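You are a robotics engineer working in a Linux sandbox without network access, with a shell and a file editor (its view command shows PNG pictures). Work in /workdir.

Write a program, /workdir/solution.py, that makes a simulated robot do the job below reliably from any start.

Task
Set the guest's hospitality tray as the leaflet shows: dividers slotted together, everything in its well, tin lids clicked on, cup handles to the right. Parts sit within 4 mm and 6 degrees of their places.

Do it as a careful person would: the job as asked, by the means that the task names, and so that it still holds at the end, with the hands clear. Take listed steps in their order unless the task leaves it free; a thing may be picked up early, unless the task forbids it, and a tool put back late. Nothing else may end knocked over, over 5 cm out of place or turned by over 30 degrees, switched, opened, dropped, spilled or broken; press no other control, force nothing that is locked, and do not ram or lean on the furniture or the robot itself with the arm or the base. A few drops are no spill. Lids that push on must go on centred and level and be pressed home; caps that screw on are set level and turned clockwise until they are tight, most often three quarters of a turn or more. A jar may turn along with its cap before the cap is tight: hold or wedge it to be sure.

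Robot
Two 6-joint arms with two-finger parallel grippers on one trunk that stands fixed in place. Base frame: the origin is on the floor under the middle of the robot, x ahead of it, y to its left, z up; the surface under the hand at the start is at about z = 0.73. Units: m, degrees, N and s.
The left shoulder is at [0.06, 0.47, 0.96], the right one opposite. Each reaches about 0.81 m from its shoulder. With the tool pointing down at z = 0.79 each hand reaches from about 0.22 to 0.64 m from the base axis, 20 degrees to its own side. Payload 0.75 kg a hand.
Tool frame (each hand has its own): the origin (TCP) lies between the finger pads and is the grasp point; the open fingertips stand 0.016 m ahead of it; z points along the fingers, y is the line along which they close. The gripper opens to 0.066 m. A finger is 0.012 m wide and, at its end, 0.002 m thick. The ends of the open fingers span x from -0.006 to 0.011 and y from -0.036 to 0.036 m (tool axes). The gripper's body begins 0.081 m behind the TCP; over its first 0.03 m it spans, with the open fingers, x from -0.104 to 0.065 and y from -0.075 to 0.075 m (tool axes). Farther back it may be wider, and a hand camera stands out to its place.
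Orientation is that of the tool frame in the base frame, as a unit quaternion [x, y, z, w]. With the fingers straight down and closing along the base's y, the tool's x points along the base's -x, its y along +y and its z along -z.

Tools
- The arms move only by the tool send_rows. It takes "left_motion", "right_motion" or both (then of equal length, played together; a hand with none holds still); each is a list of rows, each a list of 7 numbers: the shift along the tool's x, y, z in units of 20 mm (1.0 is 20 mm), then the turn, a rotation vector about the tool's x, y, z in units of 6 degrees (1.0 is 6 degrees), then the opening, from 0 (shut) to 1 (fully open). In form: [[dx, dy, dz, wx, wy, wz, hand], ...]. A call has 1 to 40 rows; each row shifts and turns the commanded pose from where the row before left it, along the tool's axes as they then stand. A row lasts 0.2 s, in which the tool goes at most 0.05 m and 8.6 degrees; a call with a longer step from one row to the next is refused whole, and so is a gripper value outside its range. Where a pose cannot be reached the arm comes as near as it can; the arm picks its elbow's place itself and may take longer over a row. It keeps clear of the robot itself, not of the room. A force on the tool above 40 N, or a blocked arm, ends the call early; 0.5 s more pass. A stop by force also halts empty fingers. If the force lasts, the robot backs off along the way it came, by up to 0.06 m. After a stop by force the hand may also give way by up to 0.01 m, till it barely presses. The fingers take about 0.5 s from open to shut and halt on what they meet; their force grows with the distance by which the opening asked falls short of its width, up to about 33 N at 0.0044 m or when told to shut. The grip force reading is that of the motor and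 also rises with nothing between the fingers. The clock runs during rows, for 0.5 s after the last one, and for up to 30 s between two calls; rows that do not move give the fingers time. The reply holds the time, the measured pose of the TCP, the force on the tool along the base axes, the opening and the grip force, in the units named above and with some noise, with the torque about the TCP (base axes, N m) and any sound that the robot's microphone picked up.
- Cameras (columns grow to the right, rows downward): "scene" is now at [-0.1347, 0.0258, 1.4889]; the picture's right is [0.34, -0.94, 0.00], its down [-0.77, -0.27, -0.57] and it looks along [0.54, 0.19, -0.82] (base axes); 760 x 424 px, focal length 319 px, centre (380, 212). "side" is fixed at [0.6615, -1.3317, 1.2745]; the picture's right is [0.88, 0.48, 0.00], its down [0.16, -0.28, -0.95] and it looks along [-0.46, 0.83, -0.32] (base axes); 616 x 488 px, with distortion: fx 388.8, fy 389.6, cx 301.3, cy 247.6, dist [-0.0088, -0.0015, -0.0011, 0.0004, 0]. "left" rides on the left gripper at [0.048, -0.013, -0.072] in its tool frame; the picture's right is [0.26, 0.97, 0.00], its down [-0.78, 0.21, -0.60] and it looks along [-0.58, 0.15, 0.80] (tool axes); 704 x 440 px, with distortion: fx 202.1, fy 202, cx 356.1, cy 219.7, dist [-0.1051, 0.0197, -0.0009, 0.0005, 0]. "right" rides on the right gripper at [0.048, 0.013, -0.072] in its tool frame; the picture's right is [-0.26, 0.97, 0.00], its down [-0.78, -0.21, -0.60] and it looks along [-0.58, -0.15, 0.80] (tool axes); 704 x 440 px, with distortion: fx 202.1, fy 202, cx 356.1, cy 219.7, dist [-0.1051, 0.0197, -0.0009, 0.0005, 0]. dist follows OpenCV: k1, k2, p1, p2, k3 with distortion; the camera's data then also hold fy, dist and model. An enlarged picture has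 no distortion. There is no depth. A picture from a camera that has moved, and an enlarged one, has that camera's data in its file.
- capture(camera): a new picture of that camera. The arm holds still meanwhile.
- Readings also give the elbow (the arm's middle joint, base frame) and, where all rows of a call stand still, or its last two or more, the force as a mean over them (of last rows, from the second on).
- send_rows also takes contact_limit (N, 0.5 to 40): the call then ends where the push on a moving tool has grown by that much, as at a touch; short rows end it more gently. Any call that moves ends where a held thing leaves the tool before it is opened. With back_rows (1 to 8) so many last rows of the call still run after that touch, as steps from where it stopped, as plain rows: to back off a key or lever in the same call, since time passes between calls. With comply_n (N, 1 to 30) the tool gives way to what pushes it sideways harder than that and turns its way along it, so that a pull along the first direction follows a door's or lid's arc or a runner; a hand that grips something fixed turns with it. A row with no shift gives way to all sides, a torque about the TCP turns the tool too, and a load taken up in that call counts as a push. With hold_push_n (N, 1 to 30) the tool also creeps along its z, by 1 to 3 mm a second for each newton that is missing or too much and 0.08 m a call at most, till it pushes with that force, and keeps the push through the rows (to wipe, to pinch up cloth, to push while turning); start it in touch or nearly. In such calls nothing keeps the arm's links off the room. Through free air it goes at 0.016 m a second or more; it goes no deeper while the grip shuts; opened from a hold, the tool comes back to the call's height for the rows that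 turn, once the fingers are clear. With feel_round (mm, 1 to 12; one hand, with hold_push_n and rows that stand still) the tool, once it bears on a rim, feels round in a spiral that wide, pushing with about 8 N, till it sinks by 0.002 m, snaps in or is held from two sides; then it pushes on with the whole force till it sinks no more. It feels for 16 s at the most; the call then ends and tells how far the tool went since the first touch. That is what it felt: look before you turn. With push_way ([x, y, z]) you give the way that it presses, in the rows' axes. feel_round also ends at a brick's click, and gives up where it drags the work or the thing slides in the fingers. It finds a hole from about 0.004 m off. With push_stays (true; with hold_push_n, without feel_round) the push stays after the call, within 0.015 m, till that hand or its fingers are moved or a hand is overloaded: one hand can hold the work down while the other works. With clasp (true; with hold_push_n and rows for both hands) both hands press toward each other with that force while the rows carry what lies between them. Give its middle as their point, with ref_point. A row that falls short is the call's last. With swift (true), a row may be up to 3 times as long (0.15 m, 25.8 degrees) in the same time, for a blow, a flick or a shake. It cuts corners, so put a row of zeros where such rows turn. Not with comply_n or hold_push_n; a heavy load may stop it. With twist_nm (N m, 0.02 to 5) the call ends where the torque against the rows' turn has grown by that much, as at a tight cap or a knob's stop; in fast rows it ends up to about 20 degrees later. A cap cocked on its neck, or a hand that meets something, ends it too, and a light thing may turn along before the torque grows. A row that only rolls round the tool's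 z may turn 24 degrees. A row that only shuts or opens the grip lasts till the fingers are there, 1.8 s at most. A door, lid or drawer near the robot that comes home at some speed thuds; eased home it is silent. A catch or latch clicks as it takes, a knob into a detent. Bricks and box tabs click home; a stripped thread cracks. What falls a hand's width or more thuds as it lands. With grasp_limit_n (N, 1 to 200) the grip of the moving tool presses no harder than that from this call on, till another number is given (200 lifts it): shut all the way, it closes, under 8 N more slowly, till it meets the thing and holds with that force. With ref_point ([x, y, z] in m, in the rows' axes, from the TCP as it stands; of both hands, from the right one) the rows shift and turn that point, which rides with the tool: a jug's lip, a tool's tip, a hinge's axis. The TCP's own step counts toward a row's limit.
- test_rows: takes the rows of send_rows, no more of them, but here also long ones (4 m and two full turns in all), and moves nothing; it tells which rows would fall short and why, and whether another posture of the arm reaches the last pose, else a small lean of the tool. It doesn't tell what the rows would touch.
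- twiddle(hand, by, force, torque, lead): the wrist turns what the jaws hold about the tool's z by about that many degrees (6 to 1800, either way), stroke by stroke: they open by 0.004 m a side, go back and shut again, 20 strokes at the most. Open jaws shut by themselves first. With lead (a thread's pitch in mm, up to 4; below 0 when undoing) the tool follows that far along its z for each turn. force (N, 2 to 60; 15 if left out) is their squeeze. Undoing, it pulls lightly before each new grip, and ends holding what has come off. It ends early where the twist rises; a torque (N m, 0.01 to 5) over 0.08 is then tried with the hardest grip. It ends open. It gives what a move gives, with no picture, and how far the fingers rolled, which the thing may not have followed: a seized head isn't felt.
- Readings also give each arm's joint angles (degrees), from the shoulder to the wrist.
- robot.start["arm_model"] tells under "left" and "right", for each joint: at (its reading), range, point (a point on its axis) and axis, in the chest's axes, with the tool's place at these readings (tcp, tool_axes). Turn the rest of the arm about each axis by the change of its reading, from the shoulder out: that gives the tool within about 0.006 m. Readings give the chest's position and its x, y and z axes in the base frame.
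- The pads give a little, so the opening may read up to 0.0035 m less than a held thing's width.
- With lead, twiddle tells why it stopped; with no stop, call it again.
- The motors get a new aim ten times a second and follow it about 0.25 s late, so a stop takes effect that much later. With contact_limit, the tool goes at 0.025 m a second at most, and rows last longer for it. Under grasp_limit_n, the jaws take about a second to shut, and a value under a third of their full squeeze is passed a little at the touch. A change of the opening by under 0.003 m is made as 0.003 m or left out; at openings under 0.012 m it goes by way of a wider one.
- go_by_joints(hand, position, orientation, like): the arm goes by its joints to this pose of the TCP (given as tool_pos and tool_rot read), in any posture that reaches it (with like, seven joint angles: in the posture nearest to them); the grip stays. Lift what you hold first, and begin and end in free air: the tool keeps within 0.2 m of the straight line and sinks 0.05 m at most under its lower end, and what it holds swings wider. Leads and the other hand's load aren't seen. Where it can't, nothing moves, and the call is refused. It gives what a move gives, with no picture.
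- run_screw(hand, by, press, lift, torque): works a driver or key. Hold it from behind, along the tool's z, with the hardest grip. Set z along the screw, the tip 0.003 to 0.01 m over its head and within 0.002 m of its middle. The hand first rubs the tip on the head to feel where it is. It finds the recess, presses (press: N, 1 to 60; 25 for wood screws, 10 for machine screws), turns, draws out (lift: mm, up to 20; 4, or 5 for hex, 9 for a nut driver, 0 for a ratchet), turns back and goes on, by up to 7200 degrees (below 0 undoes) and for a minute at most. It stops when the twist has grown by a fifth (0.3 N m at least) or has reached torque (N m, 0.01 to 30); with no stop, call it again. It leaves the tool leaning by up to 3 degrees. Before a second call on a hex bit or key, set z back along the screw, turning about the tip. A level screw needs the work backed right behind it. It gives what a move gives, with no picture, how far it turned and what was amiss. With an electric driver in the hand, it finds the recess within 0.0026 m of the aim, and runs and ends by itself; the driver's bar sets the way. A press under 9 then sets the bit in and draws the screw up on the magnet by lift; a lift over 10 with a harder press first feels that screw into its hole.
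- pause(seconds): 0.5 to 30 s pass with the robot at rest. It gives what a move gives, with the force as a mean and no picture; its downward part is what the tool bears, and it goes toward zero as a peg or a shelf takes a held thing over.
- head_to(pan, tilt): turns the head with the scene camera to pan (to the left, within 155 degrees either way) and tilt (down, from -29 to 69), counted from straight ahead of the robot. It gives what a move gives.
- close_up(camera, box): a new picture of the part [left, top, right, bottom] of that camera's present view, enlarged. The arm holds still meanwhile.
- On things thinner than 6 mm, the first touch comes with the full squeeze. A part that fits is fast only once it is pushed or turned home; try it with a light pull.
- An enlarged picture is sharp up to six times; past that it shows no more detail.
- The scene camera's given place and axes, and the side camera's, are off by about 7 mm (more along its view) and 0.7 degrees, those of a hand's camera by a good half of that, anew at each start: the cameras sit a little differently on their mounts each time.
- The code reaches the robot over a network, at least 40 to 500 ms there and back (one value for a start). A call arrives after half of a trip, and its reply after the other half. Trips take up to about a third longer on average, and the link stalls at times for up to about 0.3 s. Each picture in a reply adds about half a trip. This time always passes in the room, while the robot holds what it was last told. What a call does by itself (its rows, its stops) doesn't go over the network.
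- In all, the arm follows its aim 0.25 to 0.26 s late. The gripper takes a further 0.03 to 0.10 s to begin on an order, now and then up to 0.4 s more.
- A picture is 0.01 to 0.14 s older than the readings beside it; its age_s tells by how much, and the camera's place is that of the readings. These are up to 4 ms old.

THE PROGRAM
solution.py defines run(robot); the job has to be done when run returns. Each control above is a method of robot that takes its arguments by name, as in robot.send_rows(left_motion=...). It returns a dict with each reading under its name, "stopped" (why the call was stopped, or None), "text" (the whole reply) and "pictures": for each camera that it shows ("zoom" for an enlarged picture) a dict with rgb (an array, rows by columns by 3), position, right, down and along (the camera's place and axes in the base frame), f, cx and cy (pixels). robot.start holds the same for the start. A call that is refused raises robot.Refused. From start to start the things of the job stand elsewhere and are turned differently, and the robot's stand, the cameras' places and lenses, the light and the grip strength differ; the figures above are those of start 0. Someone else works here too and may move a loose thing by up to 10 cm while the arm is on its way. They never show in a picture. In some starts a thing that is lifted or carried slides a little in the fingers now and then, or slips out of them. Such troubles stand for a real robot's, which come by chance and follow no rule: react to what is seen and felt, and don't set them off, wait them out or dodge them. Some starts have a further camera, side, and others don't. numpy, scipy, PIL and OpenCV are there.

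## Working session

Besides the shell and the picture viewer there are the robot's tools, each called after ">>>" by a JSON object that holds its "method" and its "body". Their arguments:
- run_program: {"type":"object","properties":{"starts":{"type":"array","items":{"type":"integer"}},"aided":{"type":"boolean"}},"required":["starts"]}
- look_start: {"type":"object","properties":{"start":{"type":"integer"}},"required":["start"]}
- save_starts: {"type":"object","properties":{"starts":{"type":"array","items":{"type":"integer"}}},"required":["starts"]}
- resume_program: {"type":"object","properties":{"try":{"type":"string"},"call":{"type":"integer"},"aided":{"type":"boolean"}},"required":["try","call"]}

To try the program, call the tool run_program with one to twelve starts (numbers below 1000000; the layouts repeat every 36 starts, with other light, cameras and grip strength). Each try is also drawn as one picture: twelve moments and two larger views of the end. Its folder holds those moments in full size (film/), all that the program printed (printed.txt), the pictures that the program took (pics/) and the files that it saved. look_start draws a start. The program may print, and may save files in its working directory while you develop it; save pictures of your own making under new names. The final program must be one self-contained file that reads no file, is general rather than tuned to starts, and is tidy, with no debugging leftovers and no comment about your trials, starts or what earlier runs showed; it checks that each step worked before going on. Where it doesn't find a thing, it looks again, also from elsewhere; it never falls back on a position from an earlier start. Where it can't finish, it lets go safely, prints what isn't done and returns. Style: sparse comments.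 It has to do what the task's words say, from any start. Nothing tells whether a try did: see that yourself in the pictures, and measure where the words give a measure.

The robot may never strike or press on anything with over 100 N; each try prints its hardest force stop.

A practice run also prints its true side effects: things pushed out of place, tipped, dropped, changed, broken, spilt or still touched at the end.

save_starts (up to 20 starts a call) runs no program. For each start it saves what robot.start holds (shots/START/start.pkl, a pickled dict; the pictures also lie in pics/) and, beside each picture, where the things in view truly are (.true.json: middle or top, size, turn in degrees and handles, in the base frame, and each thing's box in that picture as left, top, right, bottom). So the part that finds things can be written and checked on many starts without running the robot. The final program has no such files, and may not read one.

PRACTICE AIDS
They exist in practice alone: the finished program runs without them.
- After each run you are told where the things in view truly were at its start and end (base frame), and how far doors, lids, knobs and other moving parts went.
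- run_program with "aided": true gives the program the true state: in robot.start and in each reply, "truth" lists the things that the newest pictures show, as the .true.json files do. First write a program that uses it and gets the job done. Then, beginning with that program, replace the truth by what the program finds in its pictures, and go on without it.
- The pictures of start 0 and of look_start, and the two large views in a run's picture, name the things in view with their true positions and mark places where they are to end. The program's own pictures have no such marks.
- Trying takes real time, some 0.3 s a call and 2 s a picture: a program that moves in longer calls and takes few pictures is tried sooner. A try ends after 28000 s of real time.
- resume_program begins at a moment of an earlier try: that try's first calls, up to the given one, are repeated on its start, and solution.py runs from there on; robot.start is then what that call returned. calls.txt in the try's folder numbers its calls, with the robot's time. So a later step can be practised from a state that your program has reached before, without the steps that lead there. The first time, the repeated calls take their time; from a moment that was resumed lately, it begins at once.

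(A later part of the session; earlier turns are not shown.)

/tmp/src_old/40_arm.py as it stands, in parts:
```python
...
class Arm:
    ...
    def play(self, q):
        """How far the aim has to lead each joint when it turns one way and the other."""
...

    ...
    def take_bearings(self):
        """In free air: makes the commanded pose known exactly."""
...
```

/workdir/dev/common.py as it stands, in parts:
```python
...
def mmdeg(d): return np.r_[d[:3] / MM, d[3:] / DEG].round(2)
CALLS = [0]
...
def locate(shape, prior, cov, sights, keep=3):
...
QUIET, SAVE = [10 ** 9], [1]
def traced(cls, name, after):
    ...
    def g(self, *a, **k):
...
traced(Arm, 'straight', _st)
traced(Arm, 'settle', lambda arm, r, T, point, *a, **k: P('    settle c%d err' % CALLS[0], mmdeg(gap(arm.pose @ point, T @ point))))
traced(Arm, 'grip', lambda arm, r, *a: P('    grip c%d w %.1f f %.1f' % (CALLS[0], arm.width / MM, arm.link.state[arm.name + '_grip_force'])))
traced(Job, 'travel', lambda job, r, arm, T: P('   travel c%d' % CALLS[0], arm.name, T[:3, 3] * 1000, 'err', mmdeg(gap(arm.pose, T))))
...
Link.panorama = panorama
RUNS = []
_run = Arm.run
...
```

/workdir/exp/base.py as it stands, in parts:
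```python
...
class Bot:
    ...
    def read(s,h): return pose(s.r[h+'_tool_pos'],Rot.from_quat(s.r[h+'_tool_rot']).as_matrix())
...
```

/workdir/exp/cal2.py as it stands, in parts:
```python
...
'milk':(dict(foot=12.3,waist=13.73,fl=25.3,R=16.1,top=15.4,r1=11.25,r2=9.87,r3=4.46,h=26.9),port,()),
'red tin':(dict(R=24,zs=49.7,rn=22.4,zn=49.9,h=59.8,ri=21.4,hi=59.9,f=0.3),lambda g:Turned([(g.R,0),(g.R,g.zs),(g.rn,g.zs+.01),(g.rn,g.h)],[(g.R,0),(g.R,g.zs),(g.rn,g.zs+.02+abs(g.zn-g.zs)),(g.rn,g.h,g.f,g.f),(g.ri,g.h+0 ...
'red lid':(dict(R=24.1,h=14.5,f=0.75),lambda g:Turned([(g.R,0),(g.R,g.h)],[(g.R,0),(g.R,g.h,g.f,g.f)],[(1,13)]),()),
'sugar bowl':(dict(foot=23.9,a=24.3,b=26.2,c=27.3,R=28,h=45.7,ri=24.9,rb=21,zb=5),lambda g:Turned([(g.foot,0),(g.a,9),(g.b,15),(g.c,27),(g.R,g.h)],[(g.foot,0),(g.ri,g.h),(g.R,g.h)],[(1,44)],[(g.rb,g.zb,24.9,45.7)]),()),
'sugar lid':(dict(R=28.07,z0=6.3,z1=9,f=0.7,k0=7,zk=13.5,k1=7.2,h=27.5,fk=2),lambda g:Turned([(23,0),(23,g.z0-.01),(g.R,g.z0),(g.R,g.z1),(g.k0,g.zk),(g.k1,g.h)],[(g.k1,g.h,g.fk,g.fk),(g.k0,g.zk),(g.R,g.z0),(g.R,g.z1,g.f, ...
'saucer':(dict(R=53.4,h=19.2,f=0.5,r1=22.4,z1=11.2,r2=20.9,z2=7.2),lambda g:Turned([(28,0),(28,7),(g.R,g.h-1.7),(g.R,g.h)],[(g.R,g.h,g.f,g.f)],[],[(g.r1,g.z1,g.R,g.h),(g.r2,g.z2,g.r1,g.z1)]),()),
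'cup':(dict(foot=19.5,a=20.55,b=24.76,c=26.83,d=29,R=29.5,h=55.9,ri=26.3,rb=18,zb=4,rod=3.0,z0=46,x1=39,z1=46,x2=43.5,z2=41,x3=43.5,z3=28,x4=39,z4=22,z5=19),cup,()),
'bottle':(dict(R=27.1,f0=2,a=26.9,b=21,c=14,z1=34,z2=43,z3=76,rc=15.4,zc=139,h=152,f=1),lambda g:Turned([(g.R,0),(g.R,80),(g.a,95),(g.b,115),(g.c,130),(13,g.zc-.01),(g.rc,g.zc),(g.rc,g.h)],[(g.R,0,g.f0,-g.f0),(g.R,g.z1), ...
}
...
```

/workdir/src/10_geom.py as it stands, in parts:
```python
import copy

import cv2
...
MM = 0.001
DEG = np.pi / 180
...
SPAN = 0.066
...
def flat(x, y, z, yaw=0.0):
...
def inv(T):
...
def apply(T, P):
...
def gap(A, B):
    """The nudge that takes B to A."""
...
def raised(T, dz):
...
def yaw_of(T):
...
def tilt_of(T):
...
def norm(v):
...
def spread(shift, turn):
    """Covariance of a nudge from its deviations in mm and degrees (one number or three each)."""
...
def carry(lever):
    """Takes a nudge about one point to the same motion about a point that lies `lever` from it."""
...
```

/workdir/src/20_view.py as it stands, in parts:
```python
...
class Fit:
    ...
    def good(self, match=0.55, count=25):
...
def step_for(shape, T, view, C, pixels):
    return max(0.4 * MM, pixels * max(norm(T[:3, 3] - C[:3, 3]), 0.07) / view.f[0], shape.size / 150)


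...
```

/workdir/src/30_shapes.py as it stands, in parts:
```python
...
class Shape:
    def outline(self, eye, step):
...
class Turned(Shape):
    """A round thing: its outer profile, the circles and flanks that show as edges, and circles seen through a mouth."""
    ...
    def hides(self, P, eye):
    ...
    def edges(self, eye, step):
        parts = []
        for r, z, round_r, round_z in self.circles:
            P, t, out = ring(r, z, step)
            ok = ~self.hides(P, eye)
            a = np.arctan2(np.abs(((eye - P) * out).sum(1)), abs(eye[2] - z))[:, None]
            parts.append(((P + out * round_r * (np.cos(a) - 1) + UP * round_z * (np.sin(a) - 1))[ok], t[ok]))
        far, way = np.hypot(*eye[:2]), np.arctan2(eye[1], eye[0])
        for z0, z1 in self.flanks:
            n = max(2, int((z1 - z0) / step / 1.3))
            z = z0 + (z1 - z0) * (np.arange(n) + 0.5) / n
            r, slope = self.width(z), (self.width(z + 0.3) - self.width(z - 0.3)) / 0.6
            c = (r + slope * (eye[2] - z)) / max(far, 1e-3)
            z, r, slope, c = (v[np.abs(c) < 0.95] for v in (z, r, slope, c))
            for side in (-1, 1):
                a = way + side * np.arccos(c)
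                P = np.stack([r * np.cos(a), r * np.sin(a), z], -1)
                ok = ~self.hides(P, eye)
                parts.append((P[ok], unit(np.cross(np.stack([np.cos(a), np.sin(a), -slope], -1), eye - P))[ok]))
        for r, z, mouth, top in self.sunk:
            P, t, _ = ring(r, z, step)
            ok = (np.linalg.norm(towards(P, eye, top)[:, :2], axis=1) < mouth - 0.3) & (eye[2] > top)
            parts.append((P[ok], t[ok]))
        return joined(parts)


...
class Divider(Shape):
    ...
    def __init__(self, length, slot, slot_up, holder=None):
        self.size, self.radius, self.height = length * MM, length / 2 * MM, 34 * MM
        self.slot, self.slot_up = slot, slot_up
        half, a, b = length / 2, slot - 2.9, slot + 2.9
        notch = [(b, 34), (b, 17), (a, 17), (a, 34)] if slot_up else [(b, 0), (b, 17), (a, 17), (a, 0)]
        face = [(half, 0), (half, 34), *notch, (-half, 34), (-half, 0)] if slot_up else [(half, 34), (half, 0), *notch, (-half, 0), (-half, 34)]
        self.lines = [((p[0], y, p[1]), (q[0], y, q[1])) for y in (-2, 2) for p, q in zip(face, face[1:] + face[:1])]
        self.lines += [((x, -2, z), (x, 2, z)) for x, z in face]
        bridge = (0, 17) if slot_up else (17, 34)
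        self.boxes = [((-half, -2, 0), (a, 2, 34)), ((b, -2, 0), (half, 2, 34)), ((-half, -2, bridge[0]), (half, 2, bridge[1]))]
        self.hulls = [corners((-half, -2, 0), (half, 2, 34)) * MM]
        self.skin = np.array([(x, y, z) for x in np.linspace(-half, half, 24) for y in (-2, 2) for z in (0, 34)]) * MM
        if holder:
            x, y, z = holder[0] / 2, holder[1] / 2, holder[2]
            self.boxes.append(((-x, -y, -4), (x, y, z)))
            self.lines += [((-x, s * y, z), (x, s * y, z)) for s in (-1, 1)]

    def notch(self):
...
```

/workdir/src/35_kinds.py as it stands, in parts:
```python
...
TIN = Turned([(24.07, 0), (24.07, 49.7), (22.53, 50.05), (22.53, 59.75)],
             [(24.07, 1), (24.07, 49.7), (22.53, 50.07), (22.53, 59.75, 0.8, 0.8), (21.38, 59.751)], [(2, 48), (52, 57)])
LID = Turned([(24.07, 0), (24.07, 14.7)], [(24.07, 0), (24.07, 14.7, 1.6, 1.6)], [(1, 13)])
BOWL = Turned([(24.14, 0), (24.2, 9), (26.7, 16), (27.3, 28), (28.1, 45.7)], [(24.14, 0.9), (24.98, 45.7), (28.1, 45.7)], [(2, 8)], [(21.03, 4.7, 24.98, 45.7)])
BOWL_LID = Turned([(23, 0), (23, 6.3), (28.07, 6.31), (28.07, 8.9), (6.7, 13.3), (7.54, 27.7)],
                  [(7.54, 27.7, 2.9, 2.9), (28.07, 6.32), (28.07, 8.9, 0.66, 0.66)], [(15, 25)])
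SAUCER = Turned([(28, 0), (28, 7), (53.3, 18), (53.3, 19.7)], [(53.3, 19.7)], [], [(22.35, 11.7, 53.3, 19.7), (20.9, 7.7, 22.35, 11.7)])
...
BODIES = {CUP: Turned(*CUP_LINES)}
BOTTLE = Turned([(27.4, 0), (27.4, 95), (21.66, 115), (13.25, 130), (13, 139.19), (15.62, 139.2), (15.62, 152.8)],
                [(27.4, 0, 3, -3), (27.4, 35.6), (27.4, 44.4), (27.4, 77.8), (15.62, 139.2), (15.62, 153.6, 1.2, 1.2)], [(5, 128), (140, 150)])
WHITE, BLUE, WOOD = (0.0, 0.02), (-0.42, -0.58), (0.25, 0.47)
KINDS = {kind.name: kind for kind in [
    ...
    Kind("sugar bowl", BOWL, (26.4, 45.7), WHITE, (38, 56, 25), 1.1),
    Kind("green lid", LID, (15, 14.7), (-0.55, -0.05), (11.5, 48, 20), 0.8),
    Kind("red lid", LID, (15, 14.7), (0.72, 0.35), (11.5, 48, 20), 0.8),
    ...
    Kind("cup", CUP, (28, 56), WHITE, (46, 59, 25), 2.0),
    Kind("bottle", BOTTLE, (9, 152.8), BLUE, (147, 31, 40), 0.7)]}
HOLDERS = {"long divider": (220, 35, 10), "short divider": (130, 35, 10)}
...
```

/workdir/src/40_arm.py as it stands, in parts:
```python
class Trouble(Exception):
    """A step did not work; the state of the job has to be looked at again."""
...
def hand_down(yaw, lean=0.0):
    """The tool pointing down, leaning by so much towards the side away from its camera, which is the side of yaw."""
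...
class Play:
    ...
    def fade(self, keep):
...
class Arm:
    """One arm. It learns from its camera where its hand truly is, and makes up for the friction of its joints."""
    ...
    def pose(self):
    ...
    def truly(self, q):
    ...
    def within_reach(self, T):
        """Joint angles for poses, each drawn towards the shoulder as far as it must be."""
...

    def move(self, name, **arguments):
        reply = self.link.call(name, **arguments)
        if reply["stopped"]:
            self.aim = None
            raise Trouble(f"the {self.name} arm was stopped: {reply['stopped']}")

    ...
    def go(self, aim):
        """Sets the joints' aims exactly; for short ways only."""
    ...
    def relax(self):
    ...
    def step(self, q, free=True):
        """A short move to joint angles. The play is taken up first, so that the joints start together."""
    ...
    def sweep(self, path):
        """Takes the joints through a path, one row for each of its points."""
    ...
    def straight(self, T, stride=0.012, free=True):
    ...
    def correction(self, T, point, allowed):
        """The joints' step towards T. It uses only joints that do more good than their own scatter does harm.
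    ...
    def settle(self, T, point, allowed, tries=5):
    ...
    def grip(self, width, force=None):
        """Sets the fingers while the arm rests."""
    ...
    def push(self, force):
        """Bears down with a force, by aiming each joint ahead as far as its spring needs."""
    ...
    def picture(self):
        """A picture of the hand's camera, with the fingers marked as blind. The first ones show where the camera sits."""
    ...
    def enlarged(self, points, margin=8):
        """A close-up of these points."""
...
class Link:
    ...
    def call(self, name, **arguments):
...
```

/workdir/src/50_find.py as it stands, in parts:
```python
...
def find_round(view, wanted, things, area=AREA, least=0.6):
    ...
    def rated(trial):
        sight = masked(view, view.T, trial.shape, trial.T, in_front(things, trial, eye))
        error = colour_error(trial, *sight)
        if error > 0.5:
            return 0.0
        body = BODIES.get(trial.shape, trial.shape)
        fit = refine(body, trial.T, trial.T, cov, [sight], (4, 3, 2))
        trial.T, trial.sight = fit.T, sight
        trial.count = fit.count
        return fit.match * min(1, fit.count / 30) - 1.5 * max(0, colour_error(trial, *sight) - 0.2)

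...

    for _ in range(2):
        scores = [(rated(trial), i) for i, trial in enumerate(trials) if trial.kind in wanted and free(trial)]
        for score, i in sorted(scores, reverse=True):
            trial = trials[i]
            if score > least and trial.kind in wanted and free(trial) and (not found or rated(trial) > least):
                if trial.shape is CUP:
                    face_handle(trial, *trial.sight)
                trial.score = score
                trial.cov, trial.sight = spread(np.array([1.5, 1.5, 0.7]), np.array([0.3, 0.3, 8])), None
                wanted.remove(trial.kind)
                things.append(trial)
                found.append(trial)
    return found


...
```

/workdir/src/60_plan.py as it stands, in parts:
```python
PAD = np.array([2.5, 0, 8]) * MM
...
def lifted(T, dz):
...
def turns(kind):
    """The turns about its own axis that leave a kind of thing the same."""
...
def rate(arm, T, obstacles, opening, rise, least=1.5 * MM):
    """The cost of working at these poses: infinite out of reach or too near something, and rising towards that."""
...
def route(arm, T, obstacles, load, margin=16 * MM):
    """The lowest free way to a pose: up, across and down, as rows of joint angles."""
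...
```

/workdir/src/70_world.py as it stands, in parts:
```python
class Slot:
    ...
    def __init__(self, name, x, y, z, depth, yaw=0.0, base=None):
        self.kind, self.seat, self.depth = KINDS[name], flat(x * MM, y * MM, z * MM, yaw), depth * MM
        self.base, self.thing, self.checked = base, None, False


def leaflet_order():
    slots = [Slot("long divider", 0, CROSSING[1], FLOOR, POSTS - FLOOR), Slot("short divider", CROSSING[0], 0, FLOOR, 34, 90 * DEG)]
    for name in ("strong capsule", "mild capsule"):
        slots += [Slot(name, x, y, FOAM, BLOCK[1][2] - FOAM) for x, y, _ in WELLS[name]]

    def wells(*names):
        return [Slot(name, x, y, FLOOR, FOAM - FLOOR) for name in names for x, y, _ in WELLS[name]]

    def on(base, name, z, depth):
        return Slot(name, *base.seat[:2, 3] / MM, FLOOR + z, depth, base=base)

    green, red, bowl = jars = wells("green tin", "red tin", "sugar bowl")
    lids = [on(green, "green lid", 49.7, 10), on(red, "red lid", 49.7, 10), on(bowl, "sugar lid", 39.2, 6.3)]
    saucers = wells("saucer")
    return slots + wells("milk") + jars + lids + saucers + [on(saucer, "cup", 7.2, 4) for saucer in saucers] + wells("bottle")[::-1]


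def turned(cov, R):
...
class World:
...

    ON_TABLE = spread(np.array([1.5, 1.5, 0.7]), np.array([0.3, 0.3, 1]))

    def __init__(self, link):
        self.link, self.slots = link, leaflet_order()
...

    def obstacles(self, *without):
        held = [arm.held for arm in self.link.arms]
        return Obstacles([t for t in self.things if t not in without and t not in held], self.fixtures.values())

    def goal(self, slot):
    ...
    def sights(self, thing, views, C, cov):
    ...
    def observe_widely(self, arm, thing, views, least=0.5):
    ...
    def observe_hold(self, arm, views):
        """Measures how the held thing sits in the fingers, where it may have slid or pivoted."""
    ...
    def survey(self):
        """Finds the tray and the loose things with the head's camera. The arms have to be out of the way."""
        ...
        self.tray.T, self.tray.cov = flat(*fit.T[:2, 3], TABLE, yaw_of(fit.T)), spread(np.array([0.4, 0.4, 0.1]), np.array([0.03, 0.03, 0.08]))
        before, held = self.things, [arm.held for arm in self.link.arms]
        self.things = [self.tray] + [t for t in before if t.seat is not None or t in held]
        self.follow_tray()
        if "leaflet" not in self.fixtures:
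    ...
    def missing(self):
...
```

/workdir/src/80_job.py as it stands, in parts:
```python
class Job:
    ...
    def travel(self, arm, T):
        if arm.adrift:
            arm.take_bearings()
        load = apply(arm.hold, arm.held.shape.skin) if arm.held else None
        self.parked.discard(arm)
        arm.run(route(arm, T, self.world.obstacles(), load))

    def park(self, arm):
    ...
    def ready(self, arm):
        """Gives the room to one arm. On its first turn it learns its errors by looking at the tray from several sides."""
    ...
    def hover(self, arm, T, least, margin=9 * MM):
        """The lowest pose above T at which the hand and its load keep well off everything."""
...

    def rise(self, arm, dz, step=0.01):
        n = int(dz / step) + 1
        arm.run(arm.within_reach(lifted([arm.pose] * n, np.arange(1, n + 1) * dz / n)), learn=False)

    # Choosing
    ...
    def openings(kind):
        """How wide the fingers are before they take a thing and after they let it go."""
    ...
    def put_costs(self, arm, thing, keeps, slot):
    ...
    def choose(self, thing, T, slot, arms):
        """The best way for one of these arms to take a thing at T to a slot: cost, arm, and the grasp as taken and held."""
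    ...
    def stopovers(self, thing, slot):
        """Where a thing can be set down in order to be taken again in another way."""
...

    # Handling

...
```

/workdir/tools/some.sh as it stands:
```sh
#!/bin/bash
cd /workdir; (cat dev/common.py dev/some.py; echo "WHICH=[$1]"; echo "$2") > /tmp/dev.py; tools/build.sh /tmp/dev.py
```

View /workdir/view/a.png

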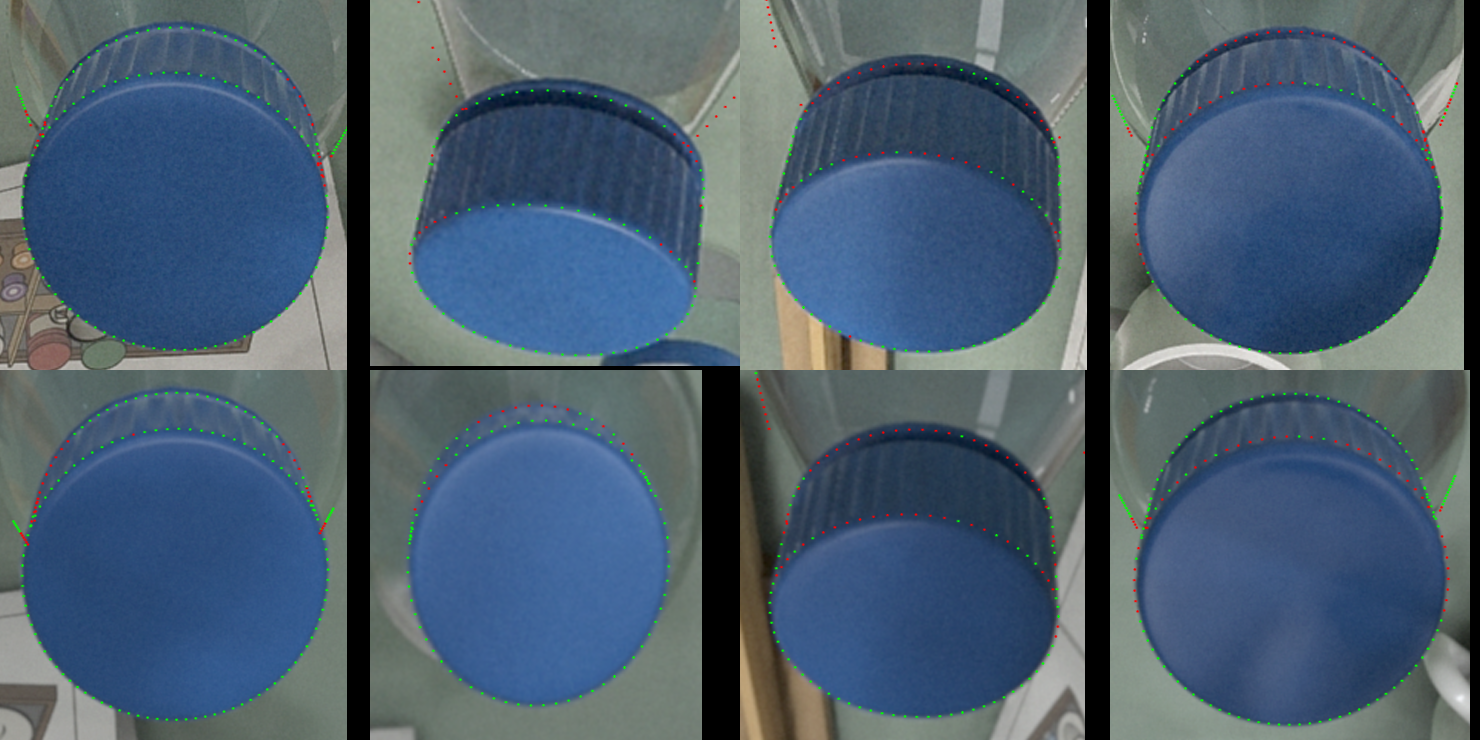

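```bash
cd /workdir; python - <<'E'
p='src/30_shapes.py'; s=open(p).read()
s=s.replace('''            ok = ~self.hides(P, eye)
            a = np.arctan2(np.abs(((eye - P) * out).sum(1)), abs(eye[2] - z))[:, None]
''','''            facing = ((eye - P) * out).sum(1)
            # Seen from near by, a rounded edge is sharp only where it is the outline.
            ok = ~self.hides(P, eye) & ((facing * round_z <= 0) | (step > 1.4 * round_r))
            a = np.arctan2(np.abs(facing), abs(eye[2] - z))[:, None]
''')
s=s.replace("max(0.4 * MM","max(0.4 * MM")
open(p,'w').write(s)
p='exp/cal2.py'; s=open(p).read()
s=s.replace("dict(R=27.1,f0=2,a=26.9,b=21,c=14,z1=34,z2=43,z3=76,rc=15.4,zc=139,h=152,f=1)","dict(R=27.4,f0=3,a=27.3,b=21.6,c=13.3,z1=35.6,z2=44.4,z3=77.8,rc=15.6,zc=139.2,h=155,f=1.5)")
s=s.replace("dict(R=24.1,h=14.5,f=0.75)","dict(R=24.1,h=14.7,f=1.6)").replace("ri=21.4,hi=59.9,f=0.3","ri=21.4,f=0.8").replace("k0=7,zk=13.5,k1=7.2,h=27.5,fk=2","k0=6.7,zk=13.3,k1=7.5,h=27.7,fk=2.9")
open(p,'w').write(s)
E
python exp/cal2.py "bottle,red lid,red tin,sugar lid"
```

```text
bottle {'R': 27.4, 'f0': 4.37, 'a': 27.32, 'b': 22.48, 'c': 12.97, 'z1': 36.19, 'z2': 44.92, 'z3': 78.18, 'rc': 15.55, 'zc': 139.4, 'h': 156.34, 'f': 2.44}
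  match [0.84 0.82 0.84 0.72 0.7  0.74 0.77 0.76] rms 0.46 dz [ 0.2  0.4  0.3  0.2 -0.  -0.4 -0.5 -0.2] tilt [0.1 0.1 0.1 0.2 0.1 0.  0.  0.2]
red lid {'R': 24.03, 'h': 14.87, 'f': 1.76}
  match [0.9  0.95 0.94 0.92 0.97 0.95 0.93 0.96] rms 0.34 dz [-0.  -0.3 -0.1 -0.1 -0.  -0.1 -0.   0.1] tilt [0.  0.1 0.1 0.1 0.1 0.1 0.1 0. ]
red tin {'R': 24.08, 'zs': 48.68, 'rn': 22.53, 'zn': 49.05, 'h': 58.75, 'ri': 21.39, 'f': 2.22}
  match [0.81 0.77 0.87 0.86 0.8  0.86 0.89 0.82 0.84 0.91 0.91 0.92] rms 0.37 dz [ 0.4 -0.1 -0.1 -0.2  0.3 -0.6  0.   0.   0.1 -0.1  0.2  0.3] tilt [0.1 0.  0.1 0.1 0.1 0.1 0.1 0.1 0.1 0.1 0.1 0.1]
sugar lid {'R': 28.08, 'z0': 6.3, 'z1': 9.26, 'f': 1.23, 'k0': 6.67, 'zk': 13.31, 'k1': 7.51, 'h': 27.59, 'fk': 2.69}
  match [0.95 0.93 0.96 0.94 0.91 0.93 0.89 0.94] rms 0.29 dz [ 0.3  0.4  0.3 -0.2  0.1 -0.2 -0.3 -0.4] tilt [0.1 0.2 0.1 0.1 0.1 0.1 0.1 0.1]
```

```bash
cd /workdir; python - <<'E'
p='src/35_kinds.py'; s=open(p).read()
s=s.replace("(22.53, 59.75, 0.8, 0.8)","(22.53, 59.75, 2.2, 2.2)")
s=s.replace("LID = Turned([(24.07, 0), (24.07, 14.7)], [(24.07, 0), (24.07, 14.7, 1.6, 1.6)], [(1, 13)])","LID = Turned([(24.03, 0), (24.03, 14.87)], [(24.03, 0), (24.03, 14.87, 1.76, 1.76)], [(1, 13)])")
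s=s.replace("(28.07, 8.9), (6.7, 13.3), (7.54, 27.7)]","(28.07, 9.26), (6.7, 13.3), (7.5, 27.6)]").replace("[(7.54, 27.7, 2.9, 2.9), (28.07, 6.32), (28.07, 8.9, 0.66, 0.66)]","[(7.5, 27.6, 2.7, 2.7), (28.07, 6.32), (28.07, 9.26, 1.2, 1.2)]")
a=s.index('BOTTLE = '); b=s.index('WHITE, BLUE')
s=s[:a]+'''BOTTLE = Turned([(27.4, 0), (27.4, 95), (22.5, 115), (13, 130), (13, 139.39), (15.55, 139.4), (15.55, 156.3)],
                [(27.4, 0, 4.4, -4.4), (27.4, 36.2), (27.4, 44.9), (27.4, 78.2), (15.55, 139.4), (15.55, 156.3, 2.4, 2.4)], [(5, 128), (140, 153)])
'''+s[b:]
s=s.replace('(9, 152.8), BLUE, (147,','(9, 156.3), BLUE, (149,').replace('(15, 14.7)','(15, 14.87)')
open(p,'w').write(s)

p='src/30_shapes.py'; s=open(p).read()
s=s.replace('''            self.boxes.append(((-x, -y, -4), (x, y, z)))
            self.lines += [((-x, s * y, z), (x, s * y, z)) for s in (-1, 1)]
''','''            self.boxes.append(((-x, -y, -4), (x, y, z)))
''')
open(p,'w').write(s)

p='src/70_world.py'; s=open(p).read()
s=s.replace('''        self.base, self.thing, self.checked = base, None, False
''','''        self.base, self.thing = base, None
''')
s=s.replace('on(green, "green lid", 49.7, 10), on(red, "red lid", 49.7, 10), on(bowl, "sugar lid", 39.2, 6.3)','on(green, "green lid", 49.9, 10), on(red, "red lid", 49.9, 10), on(bowl, "sugar lid", 39.4, 6.3)').replace('on(saucer, "cup", 7.2, 4)','on(saucer, "cup", 7.7, 4)')
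s=s.replace('''        before, held = self.things, [arm.held for arm in self.link.arms]
        self.things = [self.tray] + [t for t in before if t.seat is not None or t in held]
''','''        held = [arm.held for arm in self.link.arms]
        self.things = [self.tray] + [t for t in self.things if t.seat is not None or t in held]
''')
s=s.replace('''    ON_TABLE = spread(np.array([1.5, 1.5, 0.7]), np.array([0.3, 0.3, 1]))

''','')
open(p,'w').write(s)

p='src/50_find.py'; s=open(p).read()
s=s.replace("        trial.count = fit.count\n","").replace("                trial.score = score\n","")
open(p,'w').write(s)

p='src/80_job.py'; s=open(p).read()
s=s.replace('''        if arm.adrift:
            arm.take_bearings()
''','').replace("arm.run(route(arm, T, self.world.obstacles(), load))","arm.sweep(route(arm, T, self.world.obstacles(), load))")
s=s.replace('''    def rise(self, arm, dz, step=0.01):
        n = int(dz / step) + 1
        arm.run(arm.within_reach(lifted([arm.pose] * n, np.arange(1, n + 1) * dz / n)), learn=False)
''','''    def view(self, arm, point, yaws):
        """Takes the hand to where its camera looks at a point, along one of these directions."""
        poses, costs = [], []
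        for yaw, lean, far in ((a, b * DEG, c) for a in yaws for b in (0, 15, 30, 45) for c in (0.125, 0.15, 0.19, 0.24, 0.3)):
            R = hand_down(yaw, lean)
            poses.append(pose(point - R @ apply(arm.mount, (0, 0, far)), R))
            costs.append(far * 30 + abs(lean - 15 * DEG) * 3)
        costs = np.array(costs) + rate(arm, np.array(poses), self.world.obstacles(), SPAN, 0, 8 * MM)
        if not np.isfinite(costs.min()):
            raise Trouble(f"the {arm.name} camera cannot get a view")
        arm.opening = 1.0
        self.travel(arm, poses[costs.argmin()])
''')
a=s.index('    # Handling')
s=s[:a]+'''    # Looking

    def look(self, arm, thing, margin=8):
        """Measures a standing thing in a close-up of the hand's camera."""
        if not self.world.observe_widely(arm, thing, [arm.enlarged(apply(thing.T, thing.shape.skin), margin)]):
            raise Trouble(f"the {thing.kind.name} is not where it was")

    def look_down(self, arm, slot):
        """Measures the held thing and the place where it is to go."""
        world, thing = self.world, arm.held
        views = [arm.picture(), arm.enlarged(apply(arm.pose @ arm.hold, thing.shape.skin), 20)]
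        if not self.holding(arm) or not world.observe_hold(arm, views[::-1]):
            raise Trouble(f"the {thing.kind.name} is not to be seen in the fingers")
        if not world.observe_widely(arm, world.tray, views):
            raise Trouble("the tray is not where it was")
        return slot.base is None or world.observe_widely(arm, slot.base.thing, views[::-1])

    def find_slot(self, arm, divider):
        """Looks at a divider from the side, to tell by its slot which way round it stands."""
        shape = divider.shape
        for _ in range(2):
            notch = apply(divider.T, (shape.slot * MM, 0, 0.02))
            self.view(arm, notch, yaw_of(divider.T) + np.array([90, -90, 70, -70, 110, -110]) * DEG)
            views = [arm.picture(), arm.enlarged(notch[None], 70)]
            sight = self.world.sights(divider, views[1:], views[1].T, divider.cov)
            shifts = [divider.T @ pose((x * MM, 0, 0)) for x in np.arange(-6, 6.1, 1.5)]
            if self.world.observe_widely(arm, divider, views, 0.4):
                sight = self.world.sights(divider, views[1:], arm.pose @ arm.mount, divider.cov)
                cov = turned(spread(np.array([2.5, 0.5, 0.7]), 0.1), divider.T[:3, :3])
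                if locate(shape.notch(), divider.T, cov, sight).good(0.62, 12):
                    return
            divider.T = divider.T @ flat(0, 0, 0, np.pi)
        raise Trouble(f"the slot of the {divider.kind.name} is not to be seen")

    # Handling

    def holding(self, arm):
        return arm.held and -0.006 < arm.width - arm.held.kind.grip_width < 0.005 and arm.width > 0.0004

    def pick(self, arm, thing, take, keep):
        kind = thing.kind
        self.ready(arm)
        arm.opening = self.openings(kind)[0] / SPAN
        tips = apply(take, [(x * MM, y * arm.opening * SPAN / 2, 0.0167) for x in (-2, 8) for y in (-1, 1)])[:, 2].min()
        depth = thing.shape.height - tips
        self.travel(arm, self.hover(arm, thing.T @ take, depth + 0.018))
        self.look(arm, thing, 25)
        arm.straight(raised(thing.T @ take, depth + 0.004), 0.02)
        self.look(arm, thing)
        self.lower(arm, thing.T @ take, pose(PAD), (0.8, 0.5, 0.7, 1.2, 2, 1.2), 0.007)
        arm.relax()
        arm.grip(0, kind.grip_force)
        about_pads = carry(inv(keep)[:3, 3] - PAD)
        arm.held, arm.hold, thing.seat = thing, inv(keep), None
        arm.hold_cov = about_pads @ spread(np.array([1.0, 0.5, 1.0]), np.array([1, 1.5, 1])) @ about_pads.T
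        thing.shape = kind.shape
        arm.play.fade(0.5)
        if self.holding(arm):
            arm.straight(raised(arm.pose, 0.024), 0.013)
        if not self.holding(arm):
            raise Trouble(f"the fingers did not get the {kind.name}")
        if not self.world.observe_hold(arm, [arm.enlarged(apply(arm.pose @ arm.hold, kind.shape.skin), 20)]):
            raise Trouble(f"the {kind.name} is not to be seen in the fingers")

    def lower(self, arm, T, point, allowed, stride):
        """Comes down to T through free air, step by step."""
        height = arm.pose[2, 3] - T[2, 3]
        for left in np.linspace(height, 0, int(max(height, 0) / stride) + 2)[1:]:
            arm.step(arm.q + arm.correction(raised(T, left), point, allowed)[0])
        arm.settle(T, point, allowed, 4)

    def sink(self, arm, T, allowed):
        """Lets the held thing down to T, or until it bears on something."""
        stalled = 0
        while stalled < 3:
            left = arm.pose[2, 3] - T[2, 3]
            if left < -0.0015 or left < 0.0008 and stalled:
                break
            if stalled == 2:
                arm.push(5)
            else:
                arm.step(arm.q + arm.correction(raised(T, left - 0.003), arm.hold, allowed)[0], free=False)
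            stalled = stalled + 1 if arm.pose[2, 3] - T[2, 3] > left - 0.0012 else 0

    def put(self, arm, slot):
        world, thing, kind = self.world, arm.held, slot.kind
        self.ready(arm)
        costs = self.put_costs(arm, thing, inv(arm.hold)[None], slot)[0]
        if not np.isfinite(costs.min()):
            raise Trouble(f"the {kind.name} cannot be put down as it is held")
        turn = turns(kind)[costs.argmin()]

        def aim(height):
            return raised(world.goal(slot) @ turn @ inv(arm.hold), height)

        self.travel(arm, self.hover(arm, aim(0), slot.depth + 0.014))
        self.look_down(arm, slot)
        loose = kind.loose / MM
        allowed = (0.6, 0.25, 0.8, 1, 0.3, 0.08) if isinstance(thing.shape, Divider) else (0.3 * loose, 0.3 * loose, 0.8, 1, 1, 2)
        for attempt in range(8):
            arm.straight(aim(slot.depth + 0.007), 0.02, attempt == 0)
            self.lower(arm, aim(slot.depth + 0.004), arm.hold, np.multiply(allowed, 2), 0.004)
            self.look_down(arm, slot)
            self.lower(arm, aim(slot.depth + 0.0012), arm.hold, allowed, 0.004)
            self.sink(arm, aim(0), allowed)
            arm.relax()
            with arm.strained():
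                self.look_down(arm, slot)
                miss = gap(thing.T, world.goal(slot) @ turn)
            if miss[2] < (0.006 if kind.shape is LID else 0.0025):
                return self.release(arm, slot)
        raise Trouble(f"the {kind.name} does not go in")

    def release(self, arm, slot):
        world, thing = self.world, arm.held
        arm.grip(self.openings(thing.kind)[1])
        arm.held, thing.seat = None, inv(world.tray.T) @ thing.T
        thing.cov = spread(np.array([0.8, 0.8, 1]), np.array([1, 1, 0.5]))
        world.tray.cov = world.tray.cov + spread(np.array([0.4, 0.4, 0]), np.array([0, 0, 0.1]))
        arm.play.fade(0.5)
        arm.straight(raised(arm.pose, 0.03), 0.016)
        world.observe_widely(arm, world.tray, [arm.picture()])
        self.look(arm, thing)
        slot.thing = thing

    def fill(self, slot):
        world, arms = self.world, self.link.arms
        things = [t for t in world.things if t.kind is slot.kind and all(s.thing is not t for s in world.slots)]
        if not things:
            raise Trouble(f"no {slot.kind.name} is to be seen")
        if isinstance(slot.kind.shape, Divider) and things[0].seat is None:
            arm = min(arms, key=lambda a: norm(apply(things[0].T, (slot.kind.shape.slot * MM, 0, 0)) - a.chain.base))
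            self.ready(arm)
            self.find_slot(arm, things[0])
        way, thing = min(((self.choose(t, t.T, slot, arms), t) for t in things), key=lambda c: c[0][0])
        target = slot
        if way[0] > 14:
            for stop in self.stopovers(thing, slot):
                first, second = self.choose(thing, thing.T, stop, arms), self.choose(thing, world.goal(stop), slot, arms)
                if first[0] + second[0] + 4 < way[0]:
                    way, target = (first[0] + second[0] + 4, *first[1:]), stop
        if not np.isfinite(way[0]):
            raise Trouble(f"the {slot.kind.name} is out of reach")
        self.pick(way[1], thing, *way[2:])
        self.put(way[1], target)

    def begin(self):
        for arm in self.link.arms:
            arm.straight(raised(arm.pose, max(0.01, 1.03 - arm.pose[2, 3])), 0.1)
            self.park(arm)
        self.link.call("head_to", pan=0, tilt=52)
        self.world.survey()
'''
s=s.replace('''            sight = self.world.sights(divider, views[1:], views[1].T, divider.cov)
            shifts = [divider.T @ pose((x * MM, 0, 0)) for x in np.arange(-6, 6.1, 1.5)]
''','')
open(p,'w').write(s)
p='src/40_arm.py'; s=open(p).read()
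s=s.replace('''    def move(self, name''','''    @contextlib.contextmanager
    def strained(self):
        """While the arm bears on something it bends, and what its camera shows then holds only for that moment."""
        x, P = self.x.copy(), self.P.copy()
        self.P[self.NEARBY, self.NEARBY] += spread(np.array([1, 1, 2]), 0.3)
        try:
            yield
        finally:
            self.x, self.P = x, P

    def move(self, name''')
open(p,'w').write(s)
p='src/10_geom.py'; s=open(p).read()
s=s.replace("import copy\n","import contextlib\nimport copy\n")
open(p,'w').write(s)

p='dev/common.py'; s=open(p).read()
a=s.index('RUNS = []')
s=s[:a]+'''STEPS = []
_step = Arm.step
def step_(arm, q, free=True):
    q0 = arm.q.copy(); a0 = None if arm.aim is None else arm.aim.copy()
    _step(arm, q, free)
    STEPS.append(dict(c=CALLS[0], arm=arm.name, q0=q0, want=np.array(q), q=arm.q.copy(), aim=arm.aim.copy(), a0=a0, free=free, held=arm.held and arm.held.kind.name, F=arm.force))
    if len(STEPS) % 10 == 0: pickle.dump(STEPS, open('steps.pkl', 'wb'))
    if VERBOSE[0]:
        H = arm.hold if arm.held else pose(PAD)
        P('      step c%d' % CALLS[0], 'dq', np.degrees(q - q0), 'miss', np.degrees(arm.q - q), 'xyz', mmdeg(gap(arm.pose @ H, arm.truly(np.array(q)) @ H))[:3], 'F', arm.force, '' if free else 'touch')
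Arm.step = step_
VERBOSE = [0]
traced(Job, 'lower', lambda job, r, arm, T, point, *a: P('    lower c%d err' % CALLS[0], mmdeg(gap(arm.pose @ point, T @ point))))
traced(Job, 'sink', lambda job, r, arm, T, *a: P('    sink c%d err' % CALLS[0], mmdeg(gap(arm.pose @ arm.hold, T @ arm.hold)), 'F', arm.force))
traced(Job, 'look_down', lambda job, r, arm, slot: P('    look_down c%d' % CALLS[0], r, 'thing-goal', mmdeg(gap(arm.held.T, job.world.goal(slot)))[:3], 'tilt %.1f' % (tilt_of(arm.held.T) / DEG), 'w %.1f' % (arm.width / MM)))
'''
s=s.replace("traced(Arm, 'settle', lambda arm, r, T, point, *a, **k: P('    settle c%d err' % CALLS[0], mmdeg(gap(arm.pose @ point, T @ point))))\n","")
open(p,'w').write(s)
E
cat > dev/some.py <<'E'
def run(robot):
    job = Job(robot)
    try:
        job.begin(); QUIET[0] = 0
        P([t.kind.name for t in job.world.things], job.world.missing())
        for i in WHICH:
            while job.world.slots[i].thing is None:
                job.fill(job.world.slots[i])
    except Exception:
        P(traceback.format_exc())
    pickle.dump(STEPS, open('steps.pkl', 'wb'))
E
tools/some.sh "2,6,8,11" "VERBOSE[0]=1"
```

```text
1887 solution.py
```

>>> {"method": "run_program", "body": {"starts": [9]}}

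```text
start 9: the program ran to its end; ended at 270 s after 217 calls; force stops 0; side effects: none; picture: runs/014_start9/film.png
truly, at the start (base frame, m): hospitality tray middle [0.352, -0.043, 0.743], turned -91.0 degrees; long divider middle [0.523, -0.04, 0.751], turned -85.0 degrees; short divider middle [0.363, -0.257, 0.751], turned 0.0 degrees; strong coffee capsule middle [0.323, -0.324, 0.744], turned 48.0 degrees; strong coffee capsule middle [0.315, -0.427, 0.744], turned 104.0 degrees; mild coffee capsule middle [0.698, -0.316, 0.744], turned 174.0 degrees; mild coffee capsule middle [0.58, -0.278, 0.744], turned 13.0 degrees; milk portion middle [0.606, -0.439, 0.743], turned 122.0 degrees; milk portion middle [0.654, -0.247, 0.743], turned 121.0 degrees; green tea tin middle [0.52, -0.392, 0.76], turned -86.0 degrees; breakfast tea tin middle [0.486, -0.318, 0.76], turned -79.0 degrees; sugar bowl middle [0.646, 0.352, 0.753], turned -106.0 degrees; sugar bowl lid middle [0.528, 0.444, 0.744], turned -52.0 degrees; saucer middle [0.284, 0.263, 0.74], turned -83.0 degrees; coffee cup middle [0.43, 0.196, 0.758], turned -2.0 degrees; saucer middle [0.293, 0.412, 0.74], turned 64.0 degrees
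truly, at the end (base frame, m): hospitality tray middle [0.352, -0.043, 0.743], turned -91.0 degrees; long divider middle [0.523, -0.04, 0.751], turned -85.0 degrees; short divider middle [0.363, -0.257, 0.751], turned 0.0 degrees; strong coffee capsule middle [0.326, -0.148, 0.759], turned 67.0 degrees; strong coffee capsule middle [0.315, -0.427, 0.744], turned 104.0 degrees; mild coffee capsule middle [0.698, -0.316, 0.744], turned 174.0 degrees; mild coffee capsule middle [0.58, -0.278, 0.744], turned 13.0 degrees; milk portion middle [0.346, 0.004, 0.751], turned -179.0 degrees; milk portion middle [0.654, -0.247, 0.743], turned 121.0 degrees; green tea tin middle [0.412, -0.031, 0.768], turned -14.0 degrees; breakfast tea tin middle [0.486, -0.318, 0.76], turned -79.0 degrees; sugar bowl middle [0.646, 0.352, 0.753], turned -106.0 degrees; sugar bowl lid middle [0.528, 0.444, 0.744], turned -52.0 degrees; saucer middle [0.284, 0.263, 0.74], turned -83.0 degrees; coffee cup middle [0.43, 0.196, 0.758], turned -2.0 degrees; saucer middle [0.293, 0.412, 0.74], turned 64.0 degrees
```

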